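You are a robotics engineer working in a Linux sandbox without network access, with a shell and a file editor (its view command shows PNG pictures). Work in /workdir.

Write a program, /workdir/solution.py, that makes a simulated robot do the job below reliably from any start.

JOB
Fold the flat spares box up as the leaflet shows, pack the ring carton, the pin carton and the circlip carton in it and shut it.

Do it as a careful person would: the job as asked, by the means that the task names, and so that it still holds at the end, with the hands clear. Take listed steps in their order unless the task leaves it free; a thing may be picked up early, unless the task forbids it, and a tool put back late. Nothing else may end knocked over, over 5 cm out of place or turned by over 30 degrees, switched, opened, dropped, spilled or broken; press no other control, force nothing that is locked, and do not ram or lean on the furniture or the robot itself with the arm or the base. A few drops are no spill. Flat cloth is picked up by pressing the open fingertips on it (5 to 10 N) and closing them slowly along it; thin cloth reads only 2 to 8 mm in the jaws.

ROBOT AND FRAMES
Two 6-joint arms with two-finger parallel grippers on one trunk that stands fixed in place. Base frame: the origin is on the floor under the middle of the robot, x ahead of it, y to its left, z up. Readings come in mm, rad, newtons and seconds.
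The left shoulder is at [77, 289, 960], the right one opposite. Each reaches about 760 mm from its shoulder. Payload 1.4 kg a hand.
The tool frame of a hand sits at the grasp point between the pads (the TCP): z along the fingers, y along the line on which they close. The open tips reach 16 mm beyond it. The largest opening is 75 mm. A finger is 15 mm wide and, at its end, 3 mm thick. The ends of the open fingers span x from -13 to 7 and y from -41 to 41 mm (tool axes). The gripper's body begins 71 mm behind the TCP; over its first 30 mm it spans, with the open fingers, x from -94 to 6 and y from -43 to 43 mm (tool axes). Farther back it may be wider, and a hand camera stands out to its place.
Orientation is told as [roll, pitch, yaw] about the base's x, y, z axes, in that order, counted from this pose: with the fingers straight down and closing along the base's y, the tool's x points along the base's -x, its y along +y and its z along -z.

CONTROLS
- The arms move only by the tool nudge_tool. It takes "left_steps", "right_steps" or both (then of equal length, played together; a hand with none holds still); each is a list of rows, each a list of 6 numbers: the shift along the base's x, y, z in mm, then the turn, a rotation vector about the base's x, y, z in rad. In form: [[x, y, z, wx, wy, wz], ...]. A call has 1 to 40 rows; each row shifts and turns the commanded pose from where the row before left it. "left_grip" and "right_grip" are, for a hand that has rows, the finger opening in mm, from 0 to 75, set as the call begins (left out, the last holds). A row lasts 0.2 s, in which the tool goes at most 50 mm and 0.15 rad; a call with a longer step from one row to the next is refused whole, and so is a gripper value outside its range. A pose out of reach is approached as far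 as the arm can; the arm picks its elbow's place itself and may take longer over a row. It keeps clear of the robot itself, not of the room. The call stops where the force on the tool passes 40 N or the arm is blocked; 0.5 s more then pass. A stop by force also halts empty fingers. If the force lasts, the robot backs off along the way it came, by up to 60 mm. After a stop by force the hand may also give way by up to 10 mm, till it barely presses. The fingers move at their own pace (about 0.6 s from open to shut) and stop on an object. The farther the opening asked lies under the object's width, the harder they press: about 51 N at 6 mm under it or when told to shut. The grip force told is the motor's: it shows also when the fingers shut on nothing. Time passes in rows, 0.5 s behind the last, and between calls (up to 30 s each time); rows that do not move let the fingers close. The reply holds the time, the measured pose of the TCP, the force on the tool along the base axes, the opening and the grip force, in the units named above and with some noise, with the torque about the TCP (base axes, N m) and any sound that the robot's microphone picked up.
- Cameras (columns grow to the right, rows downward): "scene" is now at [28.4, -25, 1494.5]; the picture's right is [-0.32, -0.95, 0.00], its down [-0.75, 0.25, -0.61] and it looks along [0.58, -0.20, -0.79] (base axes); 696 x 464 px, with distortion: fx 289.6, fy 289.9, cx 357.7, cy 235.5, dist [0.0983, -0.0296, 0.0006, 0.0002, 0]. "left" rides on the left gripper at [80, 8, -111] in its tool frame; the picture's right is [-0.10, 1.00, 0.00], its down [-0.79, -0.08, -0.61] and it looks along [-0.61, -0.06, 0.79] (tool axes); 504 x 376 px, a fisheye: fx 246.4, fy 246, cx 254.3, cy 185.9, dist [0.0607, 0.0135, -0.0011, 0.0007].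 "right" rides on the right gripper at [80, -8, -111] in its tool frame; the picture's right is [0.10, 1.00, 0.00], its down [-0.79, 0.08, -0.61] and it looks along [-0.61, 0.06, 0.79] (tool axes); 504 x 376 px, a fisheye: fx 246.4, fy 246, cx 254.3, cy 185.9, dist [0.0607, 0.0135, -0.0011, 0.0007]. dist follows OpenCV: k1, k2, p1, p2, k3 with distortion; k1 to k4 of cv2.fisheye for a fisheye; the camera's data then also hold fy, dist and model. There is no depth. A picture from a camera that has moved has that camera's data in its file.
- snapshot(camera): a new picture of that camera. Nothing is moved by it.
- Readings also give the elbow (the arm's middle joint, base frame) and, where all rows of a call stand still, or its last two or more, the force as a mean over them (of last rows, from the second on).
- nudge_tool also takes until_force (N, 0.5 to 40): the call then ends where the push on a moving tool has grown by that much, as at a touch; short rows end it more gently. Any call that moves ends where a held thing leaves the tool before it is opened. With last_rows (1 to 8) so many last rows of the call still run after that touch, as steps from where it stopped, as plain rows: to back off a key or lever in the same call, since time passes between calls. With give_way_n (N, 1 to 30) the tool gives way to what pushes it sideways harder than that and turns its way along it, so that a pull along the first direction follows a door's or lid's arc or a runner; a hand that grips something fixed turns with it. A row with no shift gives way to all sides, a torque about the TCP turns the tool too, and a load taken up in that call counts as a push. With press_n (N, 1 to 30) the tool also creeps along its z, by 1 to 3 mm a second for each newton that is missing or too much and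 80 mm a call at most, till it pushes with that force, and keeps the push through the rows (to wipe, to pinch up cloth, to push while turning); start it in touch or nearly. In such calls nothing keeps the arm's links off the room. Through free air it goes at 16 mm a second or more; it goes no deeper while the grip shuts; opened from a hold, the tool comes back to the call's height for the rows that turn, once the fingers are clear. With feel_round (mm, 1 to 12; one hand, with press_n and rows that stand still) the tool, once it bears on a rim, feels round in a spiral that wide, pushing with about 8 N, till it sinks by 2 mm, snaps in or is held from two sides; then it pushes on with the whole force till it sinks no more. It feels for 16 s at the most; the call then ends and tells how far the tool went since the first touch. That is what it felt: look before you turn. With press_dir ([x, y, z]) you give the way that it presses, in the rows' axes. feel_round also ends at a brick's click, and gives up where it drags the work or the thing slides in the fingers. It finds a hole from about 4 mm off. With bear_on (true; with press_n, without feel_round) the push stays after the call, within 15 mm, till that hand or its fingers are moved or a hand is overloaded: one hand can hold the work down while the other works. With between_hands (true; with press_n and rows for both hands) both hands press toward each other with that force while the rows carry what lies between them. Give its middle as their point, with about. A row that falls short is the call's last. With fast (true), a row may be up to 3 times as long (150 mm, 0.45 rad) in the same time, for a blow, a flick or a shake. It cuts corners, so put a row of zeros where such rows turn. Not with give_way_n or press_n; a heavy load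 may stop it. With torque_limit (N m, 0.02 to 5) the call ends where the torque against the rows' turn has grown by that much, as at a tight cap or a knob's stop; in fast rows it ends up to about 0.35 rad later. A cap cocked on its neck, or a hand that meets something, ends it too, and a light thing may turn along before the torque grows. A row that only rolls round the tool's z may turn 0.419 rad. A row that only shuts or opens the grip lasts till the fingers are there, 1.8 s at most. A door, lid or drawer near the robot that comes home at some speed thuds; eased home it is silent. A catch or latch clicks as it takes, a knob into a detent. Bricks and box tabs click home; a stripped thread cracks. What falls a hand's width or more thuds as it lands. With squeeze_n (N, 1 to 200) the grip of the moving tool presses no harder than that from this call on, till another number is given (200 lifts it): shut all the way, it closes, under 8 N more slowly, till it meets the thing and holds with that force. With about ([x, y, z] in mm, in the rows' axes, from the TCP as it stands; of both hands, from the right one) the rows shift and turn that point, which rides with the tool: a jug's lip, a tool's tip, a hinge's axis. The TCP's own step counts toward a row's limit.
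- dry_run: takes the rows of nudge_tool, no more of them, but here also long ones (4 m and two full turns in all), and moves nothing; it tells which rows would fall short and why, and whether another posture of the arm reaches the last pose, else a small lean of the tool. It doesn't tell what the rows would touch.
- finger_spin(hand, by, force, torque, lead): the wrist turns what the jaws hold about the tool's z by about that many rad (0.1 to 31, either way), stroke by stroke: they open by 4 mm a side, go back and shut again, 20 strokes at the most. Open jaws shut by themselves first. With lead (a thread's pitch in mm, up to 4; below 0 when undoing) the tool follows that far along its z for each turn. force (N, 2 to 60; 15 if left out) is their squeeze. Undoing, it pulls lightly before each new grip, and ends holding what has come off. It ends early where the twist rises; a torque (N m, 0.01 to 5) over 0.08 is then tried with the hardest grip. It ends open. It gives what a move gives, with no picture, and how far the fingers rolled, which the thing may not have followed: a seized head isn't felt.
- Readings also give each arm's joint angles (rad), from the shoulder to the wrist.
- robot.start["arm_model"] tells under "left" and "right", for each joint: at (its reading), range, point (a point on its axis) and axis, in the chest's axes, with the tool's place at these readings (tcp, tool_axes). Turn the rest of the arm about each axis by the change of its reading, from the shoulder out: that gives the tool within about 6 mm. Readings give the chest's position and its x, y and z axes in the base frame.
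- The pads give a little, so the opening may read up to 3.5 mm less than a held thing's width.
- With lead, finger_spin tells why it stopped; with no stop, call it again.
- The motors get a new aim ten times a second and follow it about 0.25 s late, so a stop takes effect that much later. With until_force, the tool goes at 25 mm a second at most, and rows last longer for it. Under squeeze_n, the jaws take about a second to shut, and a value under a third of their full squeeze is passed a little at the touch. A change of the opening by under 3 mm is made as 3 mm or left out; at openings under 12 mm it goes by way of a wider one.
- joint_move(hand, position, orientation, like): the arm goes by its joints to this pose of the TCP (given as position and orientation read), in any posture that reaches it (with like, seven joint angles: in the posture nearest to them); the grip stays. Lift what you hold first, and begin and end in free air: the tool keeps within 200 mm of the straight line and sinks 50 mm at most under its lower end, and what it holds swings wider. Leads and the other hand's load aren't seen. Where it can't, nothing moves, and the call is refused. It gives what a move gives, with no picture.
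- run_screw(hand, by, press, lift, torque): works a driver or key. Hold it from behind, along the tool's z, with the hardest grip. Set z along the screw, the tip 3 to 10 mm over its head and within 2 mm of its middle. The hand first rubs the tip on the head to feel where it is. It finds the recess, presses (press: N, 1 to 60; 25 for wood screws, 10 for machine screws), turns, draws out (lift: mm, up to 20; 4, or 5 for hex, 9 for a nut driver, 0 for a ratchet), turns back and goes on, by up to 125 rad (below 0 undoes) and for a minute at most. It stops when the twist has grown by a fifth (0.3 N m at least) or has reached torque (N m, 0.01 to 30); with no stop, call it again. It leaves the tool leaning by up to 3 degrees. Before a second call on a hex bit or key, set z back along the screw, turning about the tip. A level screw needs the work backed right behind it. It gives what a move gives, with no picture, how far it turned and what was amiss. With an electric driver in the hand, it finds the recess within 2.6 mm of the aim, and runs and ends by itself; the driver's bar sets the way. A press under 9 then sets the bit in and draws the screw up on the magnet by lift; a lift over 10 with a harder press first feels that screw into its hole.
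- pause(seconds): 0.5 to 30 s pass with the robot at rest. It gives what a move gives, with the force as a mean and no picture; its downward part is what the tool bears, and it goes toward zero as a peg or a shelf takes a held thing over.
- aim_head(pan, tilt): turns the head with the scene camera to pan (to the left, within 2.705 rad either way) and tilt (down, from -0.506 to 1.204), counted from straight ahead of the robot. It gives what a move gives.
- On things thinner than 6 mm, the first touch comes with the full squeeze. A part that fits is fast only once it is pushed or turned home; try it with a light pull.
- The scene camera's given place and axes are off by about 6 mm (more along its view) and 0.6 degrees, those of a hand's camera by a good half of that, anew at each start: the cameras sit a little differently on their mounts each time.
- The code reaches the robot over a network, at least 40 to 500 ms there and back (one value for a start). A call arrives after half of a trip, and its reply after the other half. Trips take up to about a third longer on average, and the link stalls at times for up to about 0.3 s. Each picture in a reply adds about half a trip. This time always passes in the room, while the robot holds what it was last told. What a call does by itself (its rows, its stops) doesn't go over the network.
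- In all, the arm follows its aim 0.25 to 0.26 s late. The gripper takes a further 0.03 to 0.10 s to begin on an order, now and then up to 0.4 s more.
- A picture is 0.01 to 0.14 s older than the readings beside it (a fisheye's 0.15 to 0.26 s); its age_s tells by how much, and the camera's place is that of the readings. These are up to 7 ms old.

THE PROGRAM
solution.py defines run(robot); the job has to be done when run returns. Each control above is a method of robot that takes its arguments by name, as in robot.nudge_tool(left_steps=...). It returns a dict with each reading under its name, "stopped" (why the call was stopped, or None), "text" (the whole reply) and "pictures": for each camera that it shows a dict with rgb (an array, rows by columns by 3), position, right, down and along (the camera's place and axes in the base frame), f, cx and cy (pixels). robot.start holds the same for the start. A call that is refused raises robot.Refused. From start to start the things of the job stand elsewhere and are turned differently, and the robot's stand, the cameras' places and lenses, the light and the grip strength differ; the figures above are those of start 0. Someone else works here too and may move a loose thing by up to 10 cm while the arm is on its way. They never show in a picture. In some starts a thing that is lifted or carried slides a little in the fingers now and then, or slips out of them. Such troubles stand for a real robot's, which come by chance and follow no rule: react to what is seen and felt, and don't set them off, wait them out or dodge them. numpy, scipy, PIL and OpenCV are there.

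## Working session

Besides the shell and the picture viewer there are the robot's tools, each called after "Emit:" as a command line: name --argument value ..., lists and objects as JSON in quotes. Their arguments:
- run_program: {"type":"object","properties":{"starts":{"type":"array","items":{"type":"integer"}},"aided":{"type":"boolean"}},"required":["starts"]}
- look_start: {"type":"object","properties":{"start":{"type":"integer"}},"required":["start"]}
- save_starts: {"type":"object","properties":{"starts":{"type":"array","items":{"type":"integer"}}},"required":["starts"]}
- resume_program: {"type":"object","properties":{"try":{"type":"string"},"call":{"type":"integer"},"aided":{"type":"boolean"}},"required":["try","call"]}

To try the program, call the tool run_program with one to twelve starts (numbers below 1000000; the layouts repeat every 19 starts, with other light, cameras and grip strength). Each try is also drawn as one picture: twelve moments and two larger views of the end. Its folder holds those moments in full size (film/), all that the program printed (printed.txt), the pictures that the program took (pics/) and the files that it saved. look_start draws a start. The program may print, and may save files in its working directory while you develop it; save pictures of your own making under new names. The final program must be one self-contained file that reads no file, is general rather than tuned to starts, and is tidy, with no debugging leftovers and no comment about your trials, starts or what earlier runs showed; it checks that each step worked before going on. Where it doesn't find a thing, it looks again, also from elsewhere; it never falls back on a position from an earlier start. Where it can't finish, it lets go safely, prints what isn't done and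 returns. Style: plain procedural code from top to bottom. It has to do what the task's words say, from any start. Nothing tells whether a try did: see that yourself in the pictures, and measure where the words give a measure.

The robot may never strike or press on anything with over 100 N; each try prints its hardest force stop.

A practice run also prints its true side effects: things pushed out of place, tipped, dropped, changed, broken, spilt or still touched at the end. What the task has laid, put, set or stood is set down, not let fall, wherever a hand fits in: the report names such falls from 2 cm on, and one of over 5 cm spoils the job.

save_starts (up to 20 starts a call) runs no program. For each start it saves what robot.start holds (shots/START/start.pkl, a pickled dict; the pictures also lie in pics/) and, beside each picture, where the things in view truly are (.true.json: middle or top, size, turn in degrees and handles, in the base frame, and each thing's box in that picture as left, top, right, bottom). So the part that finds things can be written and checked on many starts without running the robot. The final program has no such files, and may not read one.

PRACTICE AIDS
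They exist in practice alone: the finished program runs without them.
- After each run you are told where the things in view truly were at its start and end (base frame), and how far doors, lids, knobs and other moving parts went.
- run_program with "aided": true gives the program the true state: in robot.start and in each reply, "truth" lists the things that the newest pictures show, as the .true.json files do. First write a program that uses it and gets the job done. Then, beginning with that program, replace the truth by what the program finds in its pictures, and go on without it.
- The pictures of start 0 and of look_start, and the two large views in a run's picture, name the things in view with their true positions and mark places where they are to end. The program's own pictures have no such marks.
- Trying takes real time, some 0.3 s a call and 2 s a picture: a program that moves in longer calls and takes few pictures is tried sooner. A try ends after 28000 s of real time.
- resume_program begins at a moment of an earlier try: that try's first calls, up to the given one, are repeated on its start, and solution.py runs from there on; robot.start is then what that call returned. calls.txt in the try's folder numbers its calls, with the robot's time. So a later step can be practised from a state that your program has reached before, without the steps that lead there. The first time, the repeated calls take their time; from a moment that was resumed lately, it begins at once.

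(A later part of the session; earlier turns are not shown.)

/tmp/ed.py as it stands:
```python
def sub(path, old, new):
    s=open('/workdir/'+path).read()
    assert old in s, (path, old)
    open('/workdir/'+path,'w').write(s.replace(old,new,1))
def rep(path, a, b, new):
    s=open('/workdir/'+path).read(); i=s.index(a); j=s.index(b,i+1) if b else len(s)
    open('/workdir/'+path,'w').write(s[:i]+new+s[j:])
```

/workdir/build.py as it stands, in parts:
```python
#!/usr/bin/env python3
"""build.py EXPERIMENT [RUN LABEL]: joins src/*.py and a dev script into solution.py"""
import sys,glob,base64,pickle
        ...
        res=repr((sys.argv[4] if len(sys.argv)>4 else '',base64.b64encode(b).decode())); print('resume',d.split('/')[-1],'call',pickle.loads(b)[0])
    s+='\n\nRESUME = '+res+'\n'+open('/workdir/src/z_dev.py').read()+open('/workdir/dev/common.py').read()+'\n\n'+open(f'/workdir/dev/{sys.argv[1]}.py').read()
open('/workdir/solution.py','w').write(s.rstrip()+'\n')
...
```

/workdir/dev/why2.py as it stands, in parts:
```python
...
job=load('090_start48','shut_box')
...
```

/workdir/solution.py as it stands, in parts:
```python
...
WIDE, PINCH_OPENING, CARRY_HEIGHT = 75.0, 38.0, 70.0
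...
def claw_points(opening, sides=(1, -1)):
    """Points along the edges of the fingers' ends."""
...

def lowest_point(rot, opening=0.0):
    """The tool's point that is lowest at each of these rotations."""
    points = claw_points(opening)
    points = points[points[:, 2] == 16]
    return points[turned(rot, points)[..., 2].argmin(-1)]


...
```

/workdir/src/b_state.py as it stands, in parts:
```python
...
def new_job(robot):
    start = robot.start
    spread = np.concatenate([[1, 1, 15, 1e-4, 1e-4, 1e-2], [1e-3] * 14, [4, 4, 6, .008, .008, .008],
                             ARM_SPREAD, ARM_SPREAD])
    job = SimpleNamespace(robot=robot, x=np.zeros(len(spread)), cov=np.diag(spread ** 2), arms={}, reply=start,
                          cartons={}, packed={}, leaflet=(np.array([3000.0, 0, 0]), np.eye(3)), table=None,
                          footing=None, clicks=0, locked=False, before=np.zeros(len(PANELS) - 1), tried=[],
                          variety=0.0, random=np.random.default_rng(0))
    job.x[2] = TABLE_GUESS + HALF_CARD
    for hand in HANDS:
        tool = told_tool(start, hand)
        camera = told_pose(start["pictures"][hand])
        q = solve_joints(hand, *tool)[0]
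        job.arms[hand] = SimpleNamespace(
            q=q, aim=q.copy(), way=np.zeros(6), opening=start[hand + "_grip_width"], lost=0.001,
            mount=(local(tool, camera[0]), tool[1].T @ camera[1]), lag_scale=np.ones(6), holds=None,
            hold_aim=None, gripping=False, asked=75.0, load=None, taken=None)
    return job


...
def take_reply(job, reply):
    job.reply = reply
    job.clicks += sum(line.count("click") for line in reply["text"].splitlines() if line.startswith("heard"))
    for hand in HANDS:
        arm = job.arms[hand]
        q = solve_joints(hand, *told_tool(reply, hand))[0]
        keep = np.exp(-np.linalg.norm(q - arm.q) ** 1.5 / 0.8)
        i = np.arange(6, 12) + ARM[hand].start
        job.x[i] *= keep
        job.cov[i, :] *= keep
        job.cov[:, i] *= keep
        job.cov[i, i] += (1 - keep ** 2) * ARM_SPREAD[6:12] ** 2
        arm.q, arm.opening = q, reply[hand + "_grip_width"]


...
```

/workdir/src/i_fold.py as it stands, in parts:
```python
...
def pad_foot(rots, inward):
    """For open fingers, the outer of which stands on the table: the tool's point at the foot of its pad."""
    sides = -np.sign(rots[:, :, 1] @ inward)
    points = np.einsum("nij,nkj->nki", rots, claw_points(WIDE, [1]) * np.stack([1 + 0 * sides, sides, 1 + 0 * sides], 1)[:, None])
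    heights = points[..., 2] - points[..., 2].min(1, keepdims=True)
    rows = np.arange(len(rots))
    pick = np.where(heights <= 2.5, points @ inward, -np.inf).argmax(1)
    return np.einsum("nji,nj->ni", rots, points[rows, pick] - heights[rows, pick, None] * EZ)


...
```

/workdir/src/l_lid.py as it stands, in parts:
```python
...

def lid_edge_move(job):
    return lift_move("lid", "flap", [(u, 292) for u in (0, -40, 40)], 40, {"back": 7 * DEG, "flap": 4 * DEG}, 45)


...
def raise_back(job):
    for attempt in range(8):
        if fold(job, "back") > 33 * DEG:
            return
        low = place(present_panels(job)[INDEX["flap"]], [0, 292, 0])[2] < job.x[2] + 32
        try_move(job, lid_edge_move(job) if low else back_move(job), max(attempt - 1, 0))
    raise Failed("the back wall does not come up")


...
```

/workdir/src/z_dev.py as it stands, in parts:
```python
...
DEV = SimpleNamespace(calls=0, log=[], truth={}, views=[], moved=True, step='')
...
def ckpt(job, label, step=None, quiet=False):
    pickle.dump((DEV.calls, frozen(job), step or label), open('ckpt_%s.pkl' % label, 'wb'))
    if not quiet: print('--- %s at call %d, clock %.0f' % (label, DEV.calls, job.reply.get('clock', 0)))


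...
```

```bash
cd /workdir && cat src/l_lid.py | sed -n 150,196p; sed -n 1,93p src/k_walls.py
```

```text
def hinge_move(job):
    """Bends the crease between the back wall and the lid, so that the wings stand high enough to be gripped."""
    back, lid = fold(job, "back") / DEG, fold(job, "lid") / DEG
    ways = [angles_of(("back", "lid"), (back, lid), (held, 60), (held, 36)) for held in (max(back, 44), 38)]
    return SimpleNamespace(planner=plan_grip, player=grip_and_turn, liked=FLAT_STANDS, fair=4.0, support="floor",
                           panel="lid", ways=ways, spots=[(u, 234) for u in (-40, 0, 40)], grips=ANY_GRIP,
                           touched=["lid", "flap"], approach=72, resting={"back": (42, 10), "lid": (32, 10)})


def wing_move(job, s):
    name = "wing" + TAG[s]
    back, now = fold(job, "back") / DEG, fold(job, name) / DEG
    ways = [angles_of(("back", name), (back, now), (back + more, now + 40), (back + more, 157), (back + more, 91))
            for more in (0, -15, 15)]
    resting = {name: (89, 3), "back": (back, 12), "lid": (fold(job, "lid") / DEG, 6), "flap": (-8, 7)}
    return SimpleNamespace(planner=plan_grip, player=grip_and_turn, liked=WING_STANDS, fair=3.5, support="front",
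                           panel=name, ways=ways, spots=[(s * 122, 220)], grips=[(-s * a, -s) for a in (0, 10, 20, 30)],
                           touched=[name, "lid", "~flap"], approach=45, resting=resting)


def flap_move(job):
    names = ("back", "lid", "flap")
    ways = [angles_of(names, [fold(job, name) / DEG for name in names], (back, 14, 102), (back, 14, 60))
            for back in (25, 15)]
    return SimpleNamespace(planner=plan_grip, player=grip_and_turn, liked=WING_STANDS + FLAT_STANDS, fair=4.0,
                           support="front", panel="flap", ways=ways, spots=[(u, 272) for u in (-20, 0, 20)],
                           grips=ANY_GRIP, touched=["flap"], approach=45,
                           resting={"flap": (57, 4), "back": (20, 14), "lid": (13, 7)})


def fold_wings(job):
    for s in TAG:
        for attempt in range(5):
            if fold(job, "wing" + TAG[s]) > (81 if attempt < 3 else 76) * DEG:
                break
            if s < 0 and attempt % 2 == 0 and fold(job, "back") + fold(job, "lid") < 66 * DEG:
                try_move(job, hinge_move(job), attempt // 2)
            try_move(job, wing_move(job, s), attempt)
        else:
            raise Failed("a wing of the lid does not stay folded in")
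    for attempt in range(5):
        if fold(job, "flap") > 43 * DEG:
            return
        try_move(job, flap_move(job), attempt)
    raise Failed("the lid's flap does not stay folded in")


# ---------------------------------------------------------------- walls and ears

FLAT_STANDS = [(420, 50, 0)]  # x, y and yaw (degrees) at which the hands get at the flat box well


def pry_move(crease, panel, spots, tops, attempt):
    """tops are the tilts (degrees) to which the hand may go, the best first."""
    return SimpleNamespace(planner=plan_pry, player=pry_edge, liked=FLAT_STANDS, fair=3.3, crease=crease, panel=panel,
                           spots=np.array(spots, float), tops=np.array(tops) * DEG, squeeze=(9, 8, 12)[attempt % 3])


def lift_move(crease, panel, spots, rise, giving=None, stride=10):
    return SimpleNamespace(planner=plan_lift, player=lift_edge, liked=FLAT_STANDS, fair=3.5, support="floor",
                           crease=crease, panel=panel, spots=np.array(spots, float), rise=rise * DEG,
                           giving=giving or {}, stride=stride)


def stroke_move(panel, keys, pushes, spots, depth, by_tip=0, stride=24, thrust=0, extra=1.2, back=0.25, rise=0):
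    """keys are the crease angles that the stroke passes, pushes the forces there."""
    return SimpleNamespace(planner=plan_stroke, player=play_stroke, liked=FLAT_STANDS, fair=3.5, support="floor",
                           panel=panel, keys=keys, pushes=pushes, spots=np.array(spots, float),
                           outward=np.sign(spots[0][0]) * EX, depth=depth, by_tip=by_tip, stride=stride,
                           thrust=thrust, extra=extra, back=back, rise=rise)


def side_move(job, s, attempt=0):
    name = "side" + TAG[s]
    now, spots = fold(job, name), [(s * 144.6, v) for v in (0, -45, 45)]
    if now < 3 * DEG:
        return pry_move(name, name, [(s * 144.6, v) for v in (0, -35, 35)], [36, 24], attempt)
    if now < 28 * DEG:
        return lift_move(name, name, spots, 68)
    return stroke_move(name, [{name: now}, {name: 136 * DEG}], [3, 3.4], spots, 11, stride=18, thrust=1, extra=2.2, rise=35)


def raise_sides(job):
    for s in sorted(TAG, key=lambda s: plan_pry(job, side_move(job, s)).total):
        name, misses = "side" + TAG[s], 0
        while fold(job, name) < 70 * DEG:
            if misses > 7:
                raise Failed("a side wall does not stand up")
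            before = fold(job, name)
            try_move(job, side_move(job, s, misses), misses)
            misses += fold(job, name) < before + 5 * DEG


def ear_move(job, end, s, attempt):
    name, wall = end + " ear" + TAG[s], "side" + TAG[s]
    now, upright = fold(job, name), fold(job, wall)
    keys = [{name: now, wall: upright},
            {name: now + 20 * DEG, wall: max(upright, 88 * DEG) if now < 40 * DEG else upright},
            {name: max(90 * DEG, now + 25 * DEG), wall: upright},
            {name: min(132 + 10 * attempt, 150) * DEG, wall: upright - 5 * DEG}]
    return stroke_move(name, keys, [0.9] * 4, [(s * 141, 114.3 * (1 if end == "back" else -1))], 27, by_tip=3, back=0.3)


def fold_ear(job, end, s):
    for attempt in range(6):
        if fold(job, end + " ear" + TAG[s]) > 65 * DEG:
            return
        try_move(job, ear_move(job, end, s, attempt), attempt)
    raise Failed("an ear does not stay folded in")


def fold_ears(job):
    ears = [INDEX[end + " ear" + TAG[s]] for end in ("front", "back") for s in TAG]
    for _ in range(3):
        for end in ("front", "back"):
            for s in TAG:
                fold_ear(job, end, s)
        square_sides(job, 72 * DEG)
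        let_go(job)
        doubt(job, ears, 25 * DEG)
        look_again(job)
        if min(fold(job, PANELS[k].name) for k in ears) > 50 * DEG:
            return
    raise Failed("an ear does not stay folded in")


def square_sides(job, least):
    """Pushes the side walls upright if they lean out."""
    for s in TAG:
        name = "side" + TAG[s]
        if fold(job, name) < least:
            spots = [(s * 144.6, v) for v in (0, -30, 30)]
            try_move(job, stroke_move(name, [{name: fold(job, name)}, {name: 92 * DEG}], [1, 1.5], spots, 11, extra=1), 0)


def front_edge_height(job):
    return place(present_panels(job)[INDEX["inner"]], [0, -170.6, 0])[2] - job.x[2]


def front_move(job, attempt):
```

```bash
cd /workdir && sed -n 1796,1804p solution.py; python3 - <<'EOF'
exec(open('/workdir/dev/ed.py').read())
sub('src/b_state.py',"cov=np.diag(spread ** 2), arms={}, reply=start,\n","cov=np.diag(spread ** 2), arms={},\n")
sub('src/b_state.py',"    job.reply = reply\n","")
sub('src/z_dev.py',"job.reply.get('clock', 0)","([0] + [r['clock'] for _, _, _, r in DEV.log if 'clock' in r])[-1]")
sub('src/l_lid.py',"def lid_edge_move(job):","def lid_edge_move():")
sub('src/l_lid.py',"lid_edge_move(job) if low","lid_edge_move() if low")
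sub('src/i_fold.py','''    points = np.einsum("nij,nkj->nki", rots, claw_points(WIDE, [1]) * np.stack([1 + 0 * sides, sides, 1 + 0 * sides], 1)[:, None])
''','''    mirrors = np.stack([np.ones_like(sides), sides, np.ones_like(sides)], 1)
    points = np.einsum("nij,nkj->nki", rots, claw_points(WIDE, [1]) * mirrors[:, None])
''')
import glob
f=[f for f in glob.glob('src/*.py') if 'def lowest_point' in open(f).read()][0]
sub(f,"def lowest_point(rot, opening=0.0):","def lowest_point(rot):")
sub(f,'''    points = claw_points(opening)
    points = points[points[:, 2] == 16]''','''    points = claw_points(0.0)
    points = points[points[:, 2] == 16]''')
sub(f,'''"""The tool's point that is lowest at each of these rotations."""''','''"""The point of the shut fingers that is lowest at each of these rotations."""''')
EOF
./build.py all && ./build.py final && cp solution.py /tmp/final_a.py && md5sum solution.py && grep -n "lowest_point(.*,.*)" solution.py | cut -c1-160
```

```text
def pad_foot(rots, inward):
    """For open fingers, the outer of which stands on the table: the tool's point at the foot of its pad."""
    sides = -np.sign(rots[:, :, 1] @ inward)
    points = np.einsum("nij,nkj->nki", rots, claw_points(WIDE, [1]) * np.stack([1 + 0 * sides, sides, 1 + 0 * sides], 1)[:, None])
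    heights = points[..., 2] - points[..., 2].min(1, keepdims=True)
    rows = np.arange(len(rots))
    pick = np.where(heights <= 2.5, points @ inward, -np.inf).argmax(1)
b7b99bbf1ef80d38e003e5c906f53aae  solution.py
2030:    return lowest_point(rot) * [1, 0, 1] - out, lowest_point(rot) * [1, 0, 1] + out
2125:    held = spots - np.einsum("nij,nj->ni", rots, lowest_point(rots) * [1, 0, 1])
2429:    tips = lowest_point(choices) * [1, 0, 1] + np.sign(choices[:, :, 1] @ inward)[:, None] * EY * ROLL_OPENING / 2
2522:    plan = SimpleNamespace(hand=hand, rot=rot, tip=lowest_point(rot), force=np.zeros(3))
```

Emit:
run_program --starts '[142,143,144,145,146,147,148,149,150,151,152,153]'

```text
start 142: the program ran to its end; ended at 1501 s after 627 calls; force stops 0; side effects: none; picture: runs/120_start142/film.png
truly, at the start (base frame, mm): flat spares box middle [494.0, 115.0, 741.0], turned 0.0 degrees; ring carton middle [457.0, -171.0, 749.0], turned -111.0 degrees; flat spares box inside top [494.0, 117.0, 743.0], turned 0.0 degrees; pin carton middle [669.0, -77.0, 750.0], turned 164.0 degrees; circlip carton middle [362.0, -132.0, 749.0], turned -41.0 degrees; flat spares box left back ear middle [373.0, 210.0, 741.0], turned to 0.0 degrees (shut 90.0, open 0.0); flat spares box left side middle [374.0, 114.0, 741.0], turned to 0.0 degrees (shut 90.0, open 0.0); flat spares box left lid wing middle [383.0, 304.0, 741.0], turned to 0.0 degrees (shut 90.0, open 0.0); flat spares box back wall middle [494.0, 211.0, 741.0], turned to -0.0 degrees (shut 90.0, open 0.0); flat spares box left front ear middle [374.0, 17.0, 741.0], turned to -0.0 degrees (shut 90.0, open 0.0); flat spares box lid middle [493.0, 301.0, 741.0], turned to 0.0 degrees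 (shut 90.0, open 0.0); flat spares box inner wall middle [495.0, -35.0, 741.0], turned to 0.0 degrees (shut 90.0, open 0.0); flat spares box front wall middle [495.0, 19.0, 741.0], turned to -0.0 degrees (shut 90.0, open 0.0); flat spares box wall top middle [495.0, -8.0, 741.0], turned to -0.0 degrees (shut 90.0, open 0.0); flat spares box lid flap middle [493.0, 387.0, 741.0], turned to 0.0 degrees (shut 90.0, open 0.0); flat spares box right back ear middle [614.0, 211.0, 741.0], turned to 0.0 degrees (shut 90.0, open 0.0)
truly, at the end (base frame, mm): flat spares box middle [429.0, 42.0, 741.0], turned 0.0 degrees; flat spares box inside top [429.0, 43.0, 743.0], turned 0.0 degrees; flat spares box left back ear middle [358.0, 109.0, 766.0], turned to 89.5 degrees (shut 90.0, open 0.0); flat spares box back wall middle [428.0, 114.0, 766.0], turned to 87.5 degrees (shut 90.0, open 0.0); flat spares box left lid wing middle [336.0, 45.0, 769.0], turned to 87.8 degrees (shut 90.0, open 0.0); flat spares box lid middle [429.0, 49.0, 787.0], turned to 94.3 degrees (shut 90.0, open 0.0); flat spares box left side middle [332.0, 41.0, 766.0], turned to 89.7 degrees (shut 90.0, open 0.0); flat spares box wall top middle [429.0, -27.0, 790.0], turned to 80.1 degrees (shut 90.0, open 0.0)
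truly, parts that move: flat spares box left back ear turns from 90 (shut) to 0 (open) degrees: 0 at the start, -1.3 to 154.1 on the way, 89.5 at the end; flat spares box left side turns from 90 (shut) to 0 (open) degrees: 0 at the start, 0 to 134.8 on the way, 89.7 at the end; flat spares box left lid wing turns from 90 (shut) to 0 (open) degrees: 0 at the start, 0 to 151.4 on the way, 87.8 at the end; flat spares box back wall turns from 90 (shut) to 0 (open) degrees: -0 at the start, -0.1 to 90.6 on the way, 87.5 at the end; flat spares box left front ear turns from 90 (shut) to 0 (open) degrees: -0 at the start, -1.3 to 129.3 on the way, 89.6 at the end; flat spares box lid turns from 90 (shut) to 0 (open) degrees: 0 at the start, 0 to 94.3 on the way, 94.3 at the end; flat spares box inner wall turns from 90 (shut) to 0 (open) degrees: 0 at the start, -1.3 to 108.1 on the way, 98.9 at the end; flat spares box front wall turns from 90 (shut) to 0 (open) degrees: -0 at the start, -0.1 to 98.1 on the way, 89.5 at the end
The box is folded, packed and shut.

start 143: the program ran to its end; ended at 1819 s after 713 calls; force stops 0; side effects: none; picture: runs/120_start143/film.png
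truly, at the start (base frame, mm): flat spares box middle [331.0, 113.0, 741.0], turned 15.0 degrees; ring carton middle [319.0, -183.0, 749.0], turned 128.0 degrees; flat spares box inside top [331.0, 114.0, 743.0], turned 15.0 degrees; pin carton middle [199.0, -94.0, 750.0], turned -164.0 degrees; circlip carton middle [416.0, -123.0, 749.0], turned 89.0 degrees; flat spares box left side middle [214.0, 82.0, 741.0], turned to 0.0 degrees (shut 90.0, open 0.0); flat spares box left front ear middle [239.0, -12.0, 741.0], turned to -0.0 degrees (shut 90.0, open 0.0); flat spares box left back ear middle [191.0, 175.0, 741.0], turned to 0.0 degrees (shut 90.0, open 0.0); flat spares box front wall middle [355.0, 20.0, 741.0], turned to -0.0 degrees (shut 90.0, open 0.0); flat spares box back wall middle [307.0, 205.0, 741.0], turned to -0.0 degrees (shut 90.0, open 0.0); flat spares box wall top middle [362.0, -7.0, 741.0], turned to -0.0 degrees (shut 90.0, open 0.0); flat spares box inner wall middle [369.0, -33.0, 741.0], turned to -0.0 degrees (shut 90.0, open 0.0); flat spares box right side middle [448.0, 143.0, 741.0], turned to 0.0 degrees (shut 90.0, open 0.0); flat spares box left lid wing middle [177.0, 268.0, 741.0], turned to 0.0 degrees (shut 90.0, open 0.0); flat spares box lid middle [284.0, 293.0, 741.0], turned to -0.0 degrees (shut 90.0, open 0.0); flat spares box right front ear middle [472.0, 49.0, 741.0], turned to -0.0 degrees (shut 90.0, open 0.0)
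truly, at the end (base frame, mm): flat spares box middle [394.0, 83.0, 741.0], turned 8.0 degrees; ring carton middle [348.0, 82.0, 752.0], turned 8.0 degrees; flat spares box inside top [394.0, 85.0, 743.0], turned 8.0 degrees; flat spares box back wall middle [384.0, 155.0, 766.0], turned to 87.3 degrees (shut 90.0, open 0.0); flat spares box left back ear middle [316.0, 142.0, 766.0], turned to 89.4 degrees (shut 90.0, open 0.0); flat spares box lid middle [393.0, 90.0, 789.0], turned to 92.7 degrees (shut 90.0, open 0.0); flat spares box left lid wing middle [302.0, 75.0, 771.0], turned to 89.1 degrees (shut 90.0, open 0.0); flat spares box left side middle [298.0, 70.0, 766.0], turned to 89.6 degrees (shut 90.0, open 0.0); leaflet middle [614.0, 177.0, 873.0], turned -91.0 degrees; flat spares box right side middle [490.0, 96.0, 766.0], turned to 89.6 degrees (shut 90.0, open 0.0)
truly, parts that move: flat spares box left side turns from 90 (shut) to 0 (open) degrees: 0 at the start, 0 to 134.8 on the way, 89.6 at the end; flat spares box left front ear turns from 90 (shut) to 0 (open) degrees: -0 at the start, -1.2 to 138.1 on the way, 89.6 at the end; flat spares box left back ear turns from 90 (shut) to 0 (open) degrees: 0 at the start, -1.2 to 153 on the way, 89.4 at the end; flat spares box front wall turns from 90 (shut) to 0 (open) degrees: -0 at the start, -0.1 to 102.3 on the way, 89.5 at the end; flat spares box back wall turns from 90 (shut) to 0 (open) degrees: -0 at the start, -0.4 to 90.6 on the way, 87.3 at the end; flat spares box wall top turns from 90 (shut) to 0 (open) degrees: -0 at the start, -0 to 97.5 on the way, 92.4 at the end; flat spares box inner wall turns from 90 (shut) to 0 (open) degrees: -0 at the start, -1.3 to 105.1 on the way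, 88.1 at the end; flat spares box right side turns from 90 (shut) to 0 (open) degrees: 0 at the start, 0 to 134.3 on the way, 89.6 at the end
Stopped, as a wing of the lid does not stay folded in. Not done: shutting the lid.

start 144: the program ran to its end; ended at 1466 s after 676 calls; force stops 1, the hardest at 40 N; side effects: none; picture: runs/120_start144/film.png
truly, at the start (base frame, mm): flat spares box middle [378.0, 106.0, 741.0], turned 20.0 degrees; ring carton middle [284.0, -132.0, 749.0], turned 124.0 degrees; flat spares box inside top [377.0, 107.0, 743.0], turned 20.0 degrees; pin carton middle [454.0, -94.0, 750.0], turned -67.0 degrees; circlip carton middle [444.0, -179.0, 749.0], turned 69.0 degrees; flat spares box back wall middle [346.0, 196.0, 741.0], turned to -0.0 degrees (shut 90.0, open 0.0); flat spares box left side middle [264.0, 65.0, 741.0], turned to 0.0 degrees (shut 90.0, open 0.0); flat spares box left back ear middle [232.0, 155.0, 741.0], turned to 0.0 degrees (shut 90.0, open 0.0); flat spares box front wall middle [410.0, 15.0, 741.0], turned to -0.0 degrees (shut 90.0, open 0.0); flat spares box lid middle [315.0, 281.0, 741.0], turned to -0.0 degrees (shut 90.0, open 0.0); flat spares box left front ear middle [297.0, -27.0, 741.0], turned to -0.0 degrees (shut 90.0, open 0.0); flat spares box left lid wing middle [210.0, 247.0, 741.0], turned to 0.0 degrees (shut 90.0, open 0.0); flat spares box wall top middle [419.0, -10.0, 741.0], turned to -0.0 degrees (shut 90.0, open 0.0); flat spares box right side middle [491.0, 146.0, 741.0], turned to 0.0 degrees (shut 90.0, open 0.0); flat spares box right back ear middle [459.0, 236.0, 741.0], turned to 0.0 degrees (shut 90.0, open 0.0); flat spares box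 inner wall middle [428.0, -36.0, 741.0], turned to -0.0 degrees (shut 90.0, open 0.0)
truly, at the end (base frame, mm): flat spares box inside top [427.0, 45.0, 743.0], turned 0.0 degrees; flat spares box left back ear middle [357.0, 111.0, 766.0], turned to 89.4 degrees (shut 90.0, open 0.0); flat spares box back wall middle [427.0, 116.0, 766.0], turned to 87.4 degrees (shut 90.0, open 0.0); flat spares box left lid wing middle [334.0, 47.0, 771.0], turned to 87.8 degrees (shut 90.0, open 0.0); flat spares box lid middle [427.0, 50.0, 789.0], turned to 93.0 degrees (shut 90.0, open 0.0); flat spares box left side middle [330.0, 43.0, 766.0], turned to 89.6 degrees (shut 90.0, open 0.0); leaflet middle [667.0, 214.0, 873.0], turned -90.0 degrees
truly, parts that move: flat spares box back wall turns from 90 (shut) to 0 (open) degrees: -0 at the start, -0.1 to 90.6 on the way, 87.4 at the end; flat spares box left side turns from 90 (shut) to 0 (open) degrees: 0 at the start, 0 to 132.7 on the way, 89.6 at the end; flat spares box left back ear turns from 90 (shut) to 0 (open) degrees: 0 at the start, 0 to 155.5 on the way, 89.4 at the end; flat spares box front wall turns from 90 (shut) to 0 (open) degrees: -0 at the start, -0.6 to 100.7 on the way, 89.4 at the end; flat spares box lid turns from 90 (shut) to 0 (open) degrees: -0 at the start, -0.1 to 93 on the way, 93 at the end; flat spares box left front ear turns from 90 (shut) to 0 (open) degrees: -0 at the start, -0 to 135.5 on the way, 89.6 at the end; flat spares box left lid wing turns from 90 (shut) to 0 (open) degrees: 0 at the start, -0.2 to 150.7 on the way, 87.8 at the end; flat spares box wall top turns from 90 (shut) to 0 (open) degrees: -0 at the start, -0 to 96.2 on the way, 85.1 at the end
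The box is folded, packed and shut.

start 145: the program ran to its end; ended at 1294 s after 636 calls; force stops 0; side effects: none; picture: runs/120_start145/film.png
truly, at the start (base frame, mm): flat spares box middle [449.0, 51.0, 741.0], turned -15.0 degrees; ring carton middle [368.0, -212.0, 749.0], turned -168.0 degrees; flat spares box inside top [449.0, 53.0, 743.0], turned -15.0 degrees; pin carton middle [533.0, -213.0, 750.0], turned 163.0 degrees; circlip carton middle [604.0, -146.0, 749.0], turned 81.0 degrees; flat spares box left side middle [333.0, 83.0, 741.0], turned to 0.0 degrees (shut 90.0, open 0.0); flat spares box left back ear middle [358.0, 175.0, 741.0], turned to 0.0 degrees (shut 90.0, open 0.0); flat spares box left front ear middle [307.0, -11.0, 741.0], turned to -0.0 degrees (shut 90.0, open 0.0); flat spares box back wall middle [474.0, 143.0, 741.0], turned to -0.0 degrees (shut 90.0, open 0.0); flat spares box left lid wing middle [393.0, 263.0, 741.0], turned to 0.0 degrees (shut 90.0, open 0.0); flat spares box front wall middle [423.0, -41.0, 741.0], turned to -0.0 degrees (shut 90.0, open 0.0); flat spares box inner wall middle [409.0, -94.0, 741.0], turned to 0.0 degrees (shut 90.0, open 0.0); flat spares box wall top middle [416.0, -68.0, 741.0], turned to -0.0 degrees (shut 90.0, open 0.0); flat spares box lid middle [499.0, 231.0, 741.0], turned to 0.0 degrees (shut 90.0, open 0.0); flat spares box right side middle [565.0, 19.0, 741.0], turned to 0.0 degrees (shut 90.0, open 0.0); flat spares box right back ear middle [590.0, 111.0, 741.0], turned to 0.0 degrees (shut 90.0, open 0.0)
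truly, at the end (base frame, mm): flat spares box middle [428.0, 45.0, 741.0], turned 28.0 degrees; flat spares box inside top [427.0, 46.0, 743.0], turned 28.0 degrees; flat spares box back wall middle [393.0, 108.0, 766.0], turned to 87.4 degrees (shut 90.0, open 0.0); flat spares box lid middle [425.0, 51.0, 789.0], turned to 93.0 degrees (shut 90.0, open 0.0); flat spares box right side middle [513.0, 91.0, 766.0], turned to 89.5 degrees (shut 90.0, open 0.0)
truly, parts that move: flat spares box left side turns from 90 (shut) to 0 (open) degrees: 0 at the start, 0 to 136.7 on the way, 89.5 at the end; flat spares box left back ear turns from 90 (shut) to 0 (open) degrees: 0 at the start, -4.5 to 156.9 on the way, 89.4 at the end; flat spares box left front ear turns from 90 (shut) to 0 (open) degrees: -0 at the start, -4.5 to 131 on the way, 89.6 at the end; flat spares box back wall turns from 90 (shut) to 0 (open) degrees: -0 at the start, -0.4 to 90.6 on the way, 87.4 at the end; flat spares box left lid wing turns from 90 (shut) to 0 (open) degrees: 0 at the start, -0.4 to 155.1 on the way, 88.5 at the end; flat spares box front wall turns from 90 (shut) to 0 (open) degrees: -0 at the start, -0 to 97 on the way, 89.5 at the end; flat spares box inner wall turns from 90 (shut) to 0 (open) degrees: 0 at the start, -0.1 to 108.1 on the way, 98.6 at the end; flat spares box wall top turns from 90 (shut) to 0 (open) degrees: -0 at the start, -0 to 97 on the way, 80.5 at the end
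The box is folded, packed and shut.

start 146: the program ran to its end; ended at 1346 s after 647 calls; force stops 0; side effects: none; picture: runs/120_start146/film.png
truly, at the start (base frame, mm): flat spares box middle [459.0, 157.0, 741.0], turned 20.0 degrees; ring carton middle [509.0, -105.0, 749.0], turned 111.0 degrees; flat spares box inside top [458.0, 159.0, 743.0], turned 20.0 degrees; pin carton middle [408.0, -192.0, 750.0], turned -41.0 degrees; circlip carton middle [630.0, -114.0, 749.0], turned -91.0 degrees; flat spares box left side middle [345.0, 117.0, 741.0], turned to 0.0 degrees (shut 90.0, open 0.0); flat spares box left back ear middle [313.0, 207.0, 741.0], turned to 0.0 degrees (shut 90.0, open 0.0); flat spares box left front ear middle [378.0, 25.0, 741.0], turned to -0.0 degrees (shut 90.0, open 0.0); flat spares box back wall middle [427.0, 247.0, 741.0], turned to -0.0 degrees (shut 90.0, open 0.0); flat spares box left lid wing middle [292.0, 299.0, 741.0], turned to 0.0 degrees (shut 90.0, open 0.0); flat spares box front wall middle [491.0, 67.0, 741.0], turned to -0.0 degrees (shut 90.0, open 0.0); flat spares box wall top middle [500.0, 41.0, 741.0], turned to -0.0 degrees (shut 90.0, open 0.0); flat spares box lid middle [396.0, 333.0, 741.0], turned to -0.0 degrees (shut 90.0, open 0.0); flat spares box inner wall middle [509.0, 16.0, 741.0], turned to -0.0 degrees (shut 90.0, open 0.0); flat spares box right side middle [573.0, 198.0, 741.0], turned to 0.0 degrees (shut 90.0, open 0.0); flat spares box right back ear middle [540.0, 287.0, 741.0], turned to 0.0 degrees (shut 90.0, open 0.0)
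truly, at the end (base frame, mm): flat spares box inside top [424.0, 30.0, 743.0], turned 2.0 degrees; flat spares box left back ear middle [352.0, 94.0, 766.0], turned to 89.4 degrees (shut 90.0, open 0.0); flat spares box back wall middle [422.0, 101.0, 766.0], turned to 87.3 degrees (shut 90.0, open 0.0); flat spares box lid middle [424.0, 35.0, 789.0], turned to 92.7 degrees (shut 90.0, open 0.0); flat spares box left lid wing middle [331.0, 29.0, 771.0], turned to 87.8 degrees (shut 90.0, open 0.0); flat spares box wall top middle [426.0, -41.0, 790.0], turned to 86.5 degrees (shut 90.0, open 0.0); flat spares box left side middle [327.0, 25.0, 766.0], turned to 89.5 degrees (shut 90.0, open 0.0)
truly, parts that move: flat spares box left side turns from 90 (shut) to 0 (open) degrees: 0 at the start, 0 to 134.2 on the way, 89.5 at the end; flat spares box left back ear turns from 90 (shut) to 0 (open) degrees: 0 at the start, -0.2 to 152.7 on the way, 89.4 at the end; flat spares box left front ear turns from 90 (shut) to 0 (open) degrees: -0 at the start, -0.2 to 139.5 on the way, 89.6 at the end; flat spares box back wall turns from 90 (shut) to 0 (open) degrees: -0 at the start, -0.5 to 90.5 on the way, 87.3 at the end; flat spares box left lid wing turns from 90 (shut) to 0 (open) degrees: 0 at the start, 0 to 152.6 on the way, 87.8 at the end; flat spares box front wall turns from 90 (shut) to 0 (open) degrees: -0 at the start, -0 to 97 on the way, 89.4 at the end; flat spares box wall top turns from 90 (shut) to 0 (open) degrees: -0 at the start, -0 to 98.6 on the way, 86.5 at the end; flat spares box lid turns from 90 (shut) to 0 (open) degrees: -0 at the start, -0 to 92.7 on the way, 92.7 at the end
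The box is folded, packed and shut.

start 147: the program ran to its end; ended at 1417 s after 651 calls; force stops 1, the hardest at 40 N; side effects: none; picture: runs/120_start147/film.png
truly, at the start (base frame, mm): flat spares box middle [301.0, 43.0, 741.0], turned 7.0 degrees; ring carton middle [238.0, -277.0, 749.0], turned -94.0 degrees; flat spares box inside top [301.0, 45.0, 743.0], turned 7.0 degrees; pin carton middle [200.0, -173.0, 750.0], turned 138.0 degrees; circlip carton middle [333.0, -280.0, 749.0], turned -172.0 degrees; flat spares box front wall middle [312.0, -52.0, 741.0], turned to -0.0 degrees (shut 90.0, open 0.0); flat spares box left side middle [181.0, 29.0, 741.0], turned to 0.0 degrees (shut 90.0, open 0.0); flat spares box back wall middle [290.0, 138.0, 741.0], turned to -0.0 degrees (shut 90.0, open 0.0); flat spares box wall top middle [315.0, -79.0, 741.0], turned to -0.0 degrees (shut 90.0, open 0.0); flat spares box left front ear middle [192.0, -68.0, 741.0], turned to -0.0 degrees (shut 90.0, open 0.0); flat spares box inner wall middle [318.0, -106.0, 741.0], turned to -0.0 degrees (shut 90.0, open 0.0); flat spares box left back ear middle [170.0, 124.0, 741.0], turned to 0.0 degrees (shut 90.0, open 0.0); flat spares box right side middle [421.0, 57.0, 741.0], turned to 0.0 degrees (shut 90.0, open 0.0); flat spares box right front ear middle [432.0, -40.0, 741.0], turned to -0.0 degrees (shut 90.0, open 0.0); flat spares box right back ear middle [410.0, 151.0, 741.0], turned to 0.0 degrees (shut 90.0, open 0.0); flat spares box lid middle [280.0, 228.0, 741.0], turned to -0.0 degrees (shut 90.0, open 0.0)
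truly, at the end (base frame, mm): flat spares box middle [393.0, 42.0, 741.0], turned 1.0 degrees; flat spares box inside top [393.0, 44.0, 743.0], turned 1.0 degrees; flat spares box left back ear middle [322.0, 109.0, 766.0], turned to 89.4 degrees (shut 90.0, open 0.0); flat spares box back wall middle [391.0, 115.0, 766.0], turned to 87.4 degrees (shut 90.0, open 0.0); flat spares box lid middle [393.0, 50.0, 789.0], turned to 92.8 degrees (shut 90.0, open 0.0); flat spares box left lid wing middle [300.0, 45.0, 771.0], turned to 88.6 degrees (shut 90.0, open 0.0); flat spares box left side middle [296.0, 40.0, 766.0], turned to 89.7 degrees (shut 90.0, open 0.0); leaflet middle [611.0, 131.0, 873.0], turned -87.0 degrees; flat spares box wall top middle [394.0, -26.0, 790.0], turned to 80.7 degrees (shut 90.0, open 0.0)
truly, parts that move: flat spares box front wall turns from 90 (shut) to 0 (open) degrees: -0 at the start, -0 to 94.9 on the way, 89.5 at the end; flat spares box left side turns from 90 (shut) to 0 (open) degrees: 0 at the start, 0 to 133.6 on the way, 89.7 at the end; flat spares box back wall turns from 90 (shut) to 0 (open) degrees: -0 at the start, -0.7 to 90.6 on the way, 87.4 at the end; flat spares box wall top turns from 90 (shut) to 0 (open) degrees: -0 at the start, -0 to 97.8 on the way, 80.7 at the end; flat spares box left front ear turns from 90 (shut) to 0 (open) degrees: -0 at the start, -0 to 125.9 on the way, 89.6 at the end; flat spares box inner wall turns from 90 (shut) to 0 (open) degrees: -0 at the start, -1.3 to 107.6 on the way, 98.3 at the end; flat spares box left back ear turns from 90 (shut) to 0 (open) degrees: 0 at the start, 0 to 156.4 on the way, 89.4 at the end; flat spares box right side turns from 90 (shut) to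 0 (open) degrees: 0 at the start, 0 to 134.1 on the way, 89.7 at the end
The box is folded, packed and shut.

start 148: the program ran to its end; ended at 1733 s after 692 calls; force stops 0; side effects: none; picture: runs/120_start148/film.png
truly, at the start (base frame, mm): flat spares box middle [355.0, 105.0, 741.0], turned 15.0 degrees; ring carton middle [355.0, -171.0, 749.0], turned -72.0 degrees; flat spares box inside top [355.0, 107.0, 743.0], turned 15.0 degrees; pin carton middle [435.0, -197.0, 750.0], turned 33.0 degrees; circlip carton middle [459.0, -111.0, 749.0], turned -172.0 degrees; flat spares box back wall middle [331.0, 198.0, 741.0], turned to -0.0 degrees (shut 90.0, open 0.0); flat spares box left side middle [239.0, 74.0, 741.0], turned to 0.0 degrees (shut 90.0, open 0.0); flat spares box left back ear middle [214.0, 166.0, 741.0], turned to 0.0 degrees (shut 90.0, open 0.0); flat spares box front wall middle [380.0, 13.0, 741.0], turned to -0.0 degrees (shut 90.0, open 0.0); flat spares box inner wall middle [394.0, -40.0, 741.0], turned to -0.0 degrees (shut 90.0, open 0.0); flat spares box lid middle [307.0, 285.0, 741.0], turned to -0.0 degrees (shut 90.0, open 0.0); flat spares box left front ear middle [264.0, -20.0, 741.0], turned to -0.0 degrees (shut 90.0, open 0.0); flat spares box right side middle [472.0, 136.0, 741.0], turned to 0.0 degrees (shut 90.0, open 0.0); flat spares box wall top middle [387.0, -14.0, 741.0], turned to -0.0 degrees (shut 90.0, open 0.0); flat spares box left lid wing middle [200.0, 260.0, 741.0], turned to 0.0 degrees (shut 90.0, open 0.0); flat spares box right back ear middle [447.0, 228.0, 741.0], turned to 0.0 degrees (shut 90.0, open 0.0)
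truly, at the end (base frame, mm): flat spares box middle [410.0, 38.0, 741.0], turned 0.0 degrees; flat spares box inside top [410.0, 40.0, 743.0], turned 0.0 degrees; flat spares box left back ear middle [341.0, 107.0, 766.0], turned to 89.4 degrees (shut 90.0, open 0.0); leaflet middle [630.0, 273.0, 873.0], turned -90.0 degrees; flat spares box back wall middle [410.0, 110.0, 766.0], turned to 87.5 degrees (shut 90.0, open 0.0); flat spares box lid middle [410.0, 45.0, 787.0], turned to 94.2 degrees (shut 90.0, open 0.0); flat spares box left lid wing middle [318.0, 43.0, 769.0], turned to 90.0 degrees (shut 90.0, open 0.0); flat spares box left side middle [313.0, 39.0, 766.0], turned to 89.6 degrees (shut 90.0, open 0.0); flat spares box wall top middle [409.0, -31.0, 790.0], turned to 79.8 degrees (shut 90.0, open 0.0)
truly, parts that move: flat spares box back wall turns from 90 (shut) to 0 (open) degrees: -0 at the start, -0.4 to 90.5 on the way, 87.5 at the end; flat spares box left side turns from 90 (shut) to 0 (open) degrees: 0 at the start, 0 to 134.1 on the way, 89.6 at the end; flat spares box left back ear turns from 90 (shut) to 0 (open) degrees: 0 at the start, -0.1 to 150.7 on the way, 89.4 at the end; flat spares box front wall turns from 90 (shut) to 0 (open) degrees: -0 at the start, -0 to 100.2 on the way, 89.5 at the end; flat spares box inner wall turns from 90 (shut) to 0 (open) degrees: -0 at the start, -1.3 to 108.2 on the way, 99.2 at the end; flat spares box lid turns from 90 (shut) to 0 (open) degrees: -0 at the start, -0.1 to 94.2 on the way, 94.2 at the end; flat spares box left front ear turns from 90 (shut) to 0 (open) degrees: -0 at the start, -0.1 to 137.2 on the way, 89.6 at the end; flat spares box right side turns from 90 (shut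) to 0 (open) degrees: 0 at the start, 0 to 134.6 on the way, 88.8 at the end
The box is folded, packed and shut.

start 149: the program ran to its end; ended at 1288 s after 606 calls; force stops 0; side effects: none; picture: runs/120_start149/film.png
truly, at the start (base frame, mm): flat spares box middle [359.0, 159.0, 741.0], turned 22.0 degrees; ring carton middle [342.0, -188.0, 749.0], turned 72.0 degrees; flat spares box inside top [358.0, 160.0, 743.0], turned 22.0 degrees; pin carton middle [454.0, -85.0, 750.0], turned 115.0 degrees; circlip carton middle [235.0, -62.0, 749.0], turned 9.0 degrees; flat spares box left side middle [246.0, 114.0, 741.0], turned to 0.0 degrees (shut 90.0, open 0.0); flat spares box back wall middle [323.0, 248.0, 741.0], turned to -0.0 degrees (shut 90.0, open 0.0); flat spares box front wall middle [394.0, 70.0, 741.0], turned to -0.0 degrees (shut 90.0, open 0.0); flat spares box left back ear middle [212.0, 203.0, 741.0], turned to 0.0 degrees (shut 90.0, open 0.0); flat spares box left front ear middle [282.0, 24.0, 741.0], turned to -0.0 degrees (shut 90.0, open 0.0); flat spares box wall top middle [404.0, 44.0, 741.0], turned to -0.0 degrees (shut 90.0, open 0.0); flat spares box inner wall middle [414.0, 19.0, 741.0], turned to -0.0 degrees (shut 90.0, open 0.0); flat spares box right side middle [471.0, 203.0, 741.0], turned to 0.0 degrees (shut 90.0, open 0.0); flat spares box lid middle [290.0, 332.0, 741.0], turned to -0.0 degrees (shut 90.0, open 0.0); flat spares box left lid wing middle [187.0, 294.0, 741.0], turned to 0.0 degrees (shut 90.0, open 0.0); flat spares box right back ear middle [436.0, 292.0, 741.0], turned to 0.0 degrees (shut 90.0, open 0.0)
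truly, at the end (base frame, mm): flat spares box middle [431.0, 51.0, 741.0], turned 28.0 degrees; flat spares box inside top [430.0, 53.0, 743.0], turned 28.0 degrees; flat spares box back wall middle [397.0, 115.0, 766.0], turned to 87.3 degrees (shut 90.0, open 0.0); flat spares box lid middle [427.0, 57.0, 790.0], turned to 92.4 degrees (shut 90.0, open 0.0); leaflet middle [671.0, 233.0, 873.0], turned -90.0 degrees; flat spares box right side middle [516.0, 96.0, 766.0], turned to 89.5 degrees (shut 90.0, open 0.0)
truly, parts that move: flat spares box left side turns from 90 (shut) to 0 (open) degrees: 0 at the start, 0 to 135.4 on the way, 89.5 at the end; flat spares box back wall turns from 90 (shut) to 0 (open) degrees: -0 at the start, -0 to 90.5 on the way, 87.3 at the end; flat spares box front wall turns from 90 (shut) to 0 (open) degrees: -0 at the start, -0 to 97.6 on the way, 89.5 at the end; flat spares box left back ear turns from 90 (shut) to 0 (open) degrees: 0 at the start, -2.1 to 153.5 on the way, 89.4 at the end; flat spares box left front ear turns from 90 (shut) to 0 (open) degrees: -0 at the start, -2.1 to 135 on the way, 89.6 at the end; flat spares box wall top turns from 90 (shut) to 0 (open) degrees: -0 at the start, -0 to 98 on the way, 80.1 at the end; flat spares box inner wall turns from 90 (shut) to 0 (open) degrees: -0 at the start, -1.3 to 109.9 on the way, 98.9 at the end; flat spares box right side turns from 90 (shut) to 0 (open) degrees: 0 at the start, 0 to 134.8 on the way, 89.5 at the end
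The box is folded, packed and shut.

start 150: the program ran to its end; ended at 1335 s after 615 calls; force stops 0; side effects: none; picture: runs/120_start150/film.png
truly, at the start (base frame, mm): flat spares box middle [427.0, 135.0, 741.0], turned 36.0 degrees; ring carton middle [315.0, -131.0, 749.0], turned -164.0 degrees; flat spares box inside top [426.0, 136.0, 743.0], turned 36.0 degrees; pin carton middle [535.0, -163.0, 750.0], turned -39.0 degrees; circlip carton middle [515.0, -101.0, 749.0], turned -160.0 degrees; flat spares box left back ear middle [274.0, 142.0, 741.0], turned to 0.0 degrees (shut 90.0, open 0.0); flat spares box left side middle [329.0, 65.0, 741.0], turned to 0.0 degrees (shut 90.0, open 0.0); flat spares box left lid wing middle [227.0, 224.0, 741.0], turned to 0.0 degrees (shut 90.0, open 0.0); flat spares box back wall middle [371.0, 213.0, 741.0], turned to -0.0 degrees (shut 90.0, open 0.0); flat spares box left front ear middle [386.0, -15.0, 741.0], turned to -0.0 degrees (shut 90.0, open 0.0); flat spares box lid middle [319.0, 286.0, 741.0], turned to -0.0 degrees (shut 90.0, open 0.0); flat spares box front wall middle [483.0, 57.0, 741.0], turned to -0.0 degrees (shut 90.0, open 0.0); flat spares box wall top middle [499.0, 35.0, 741.0], turned to -0.0 degrees (shut 90.0, open 0.0); flat spares box lid flap middle [268.0, 356.0, 741.0], turned to 0.0 degrees (shut 90.0, open 0.0); flat spares box inner wall middle [515.0, 13.0, 741.0], turned to -0.0 degrees (shut 90.0, open 0.0); flat spares box right back ear middle [469.0, 283.0, 741.0], turned to 0.0 degrees (shut 90.0, open 0.0)
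truly, at the end (base frame, mm): flat spares box middle [393.0, 95.0, 741.0], turned 16.0 degrees; flat spares box inside top [393.0, 97.0, 743.0], turned 16.0 degrees; flat spares box back wall middle [373.0, 165.0, 766.0], turned to 87.5 degrees (shut 90.0, open 0.0); flat spares box lid middle [391.0, 102.0, 787.0], turned to 94.7 degrees (shut 90.0, open 0.0); flat spares box left lid wing middle [303.0, 74.0, 769.0], turned to 88.3 degrees (shut 90.0, open 0.0); flat spares box left side middle [300.0, 68.0, 766.0], turned to 89.7 degrees (shut 90.0, open 0.0); flat spares box right side middle [486.0, 122.0, 766.0], turned to 89.7 degrees (shut 90.0, open 0.0); flat spares box wall top middle [412.0, 30.0, 790.0], turned to 88.4 degrees (shut 90.0, open 0.0)
truly, parts that move: flat spares box left back ear turns from 90 (shut) to 0 (open) degrees: 0 at the start, -3.8 to 155.1 on the way, 89.4 at the end; flat spares box left side turns from 90 (shut) to 0 (open) degrees: 0 at the start, 0 to 136.3 on the way, 89.7 at the end; flat spares box left lid wing turns from 90 (shut) to 0 (open) degrees: 0 at the start, 0 to 155.3 on the way, 88.3 at the end; flat spares box back wall turns from 90 (shut) to 0 (open) degrees: -0 at the start, -0.6 to 90.5 on the way, 87.5 at the end; flat spares box left front ear turns from 90 (shut) to 0 (open) degrees: -0 at the start, -3.8 to 132.3 on the way, 89.6 at the end; flat spares box lid turns from 90 (shut) to 0 (open) degrees: -0 at the start, -0 to 94.7 on the way, 94.7 at the end; flat spares box front wall turns from 90 (shut) to 0 (open) degrees: -0 at the start, -0.8 to 100.4 on the way, 89.4 at the end; flat spares box wall top turns from 90 (shut) to 0 (open) degrees: -0 at the start, -0 to 98.1 on the way, 88.4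 at the end
The box is folded, packed and shut.

start 151: the program ran to its end; ended at 1614 s after 718 calls; force stops 0; side effects: none; picture: runs/120_start151/film.png
truly, at the start (base frame, mm): flat spares box middle [338.0, 138.0, 741.0], turned 24.0 degrees; ring carton middle [473.0, -67.0, 749.0], turned -132.0 degrees; flat spares box inside top [338.0, 140.0, 743.0], turned 24.0 degrees; pin carton middle [530.0, -123.0, 750.0], turned 74.0 degrees; circlip carton middle [567.0, -29.0, 749.0], turned 55.0 degrees; flat spares box back wall middle [300.0, 226.0, 741.0], turned to -0.0 degrees (shut 90.0, open 0.0); flat spares box right side middle [449.0, 187.0, 741.0], turned to 0.0 degrees (shut 90.0, open 0.0); flat spares box front wall middle [377.0, 51.0, 741.0], turned to -0.0 degrees (shut 90.0, open 0.0); flat spares box right back ear middle [410.0, 274.0, 741.0], turned to 0.0 degrees (shut 90.0, open 0.0); flat spares box wall top middle [388.0, 26.0, 741.0], turned to -0.0 degrees (shut 90.0, open 0.0); flat spares box right front ear middle [488.0, 98.0, 741.0], turned to -0.0 degrees (shut 90.0, open 0.0); flat spares box left side middle [228.0, 90.0, 741.0], turned to 0.0 degrees (shut 90.0, open 0.0); flat spares box inner wall middle [399.0, 1.0, 741.0], turned to -0.0 degrees (shut 90.0, open 0.0); flat spares box left back ear middle [190.0, 177.0, 741.0], turned to 0.0 degrees (shut 90.0, open 0.0); flat spares box lid middle [263.0, 309.0, 741.0], turned to -0.0 degrees (shut 90.0, open 0.0); flat spares box left front ear middle [267.0, 1.0, 741.0], turned to -0.0 degrees (shut 90.0, open 0.0)
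truly, at the end (base frame, mm): flat spares box inside top [432.0, 45.0, 743.0], turned 0.0 degrees; leaflet middle [532.0, 431.0, 873.0], turned -46.0 degrees; flat spares box left back ear middle [362.0, 112.0, 766.0], turned to 89.4 degrees (shut 90.0, open 0.0); flat spares box back wall middle [432.0, 116.0, 766.0], turned to 87.5 degrees (shut 90.0, open 0.0); flat spares box left lid wing middle [340.0, 48.0, 769.0], turned to 88.5 degrees (shut 90.0, open 0.0); flat spares box lid middle [432.0, 51.0, 787.0], turned to 94.8 degrees (shut 90.0, open 0.0); flat spares box left side middle [336.0, 43.0, 766.0], turned to 89.7 degrees (shut 90.0, open 0.0); flat spares box wall top middle [433.0, -25.0, 790.0], turned to 81.0 degrees (shut 90.0, open 0.0)
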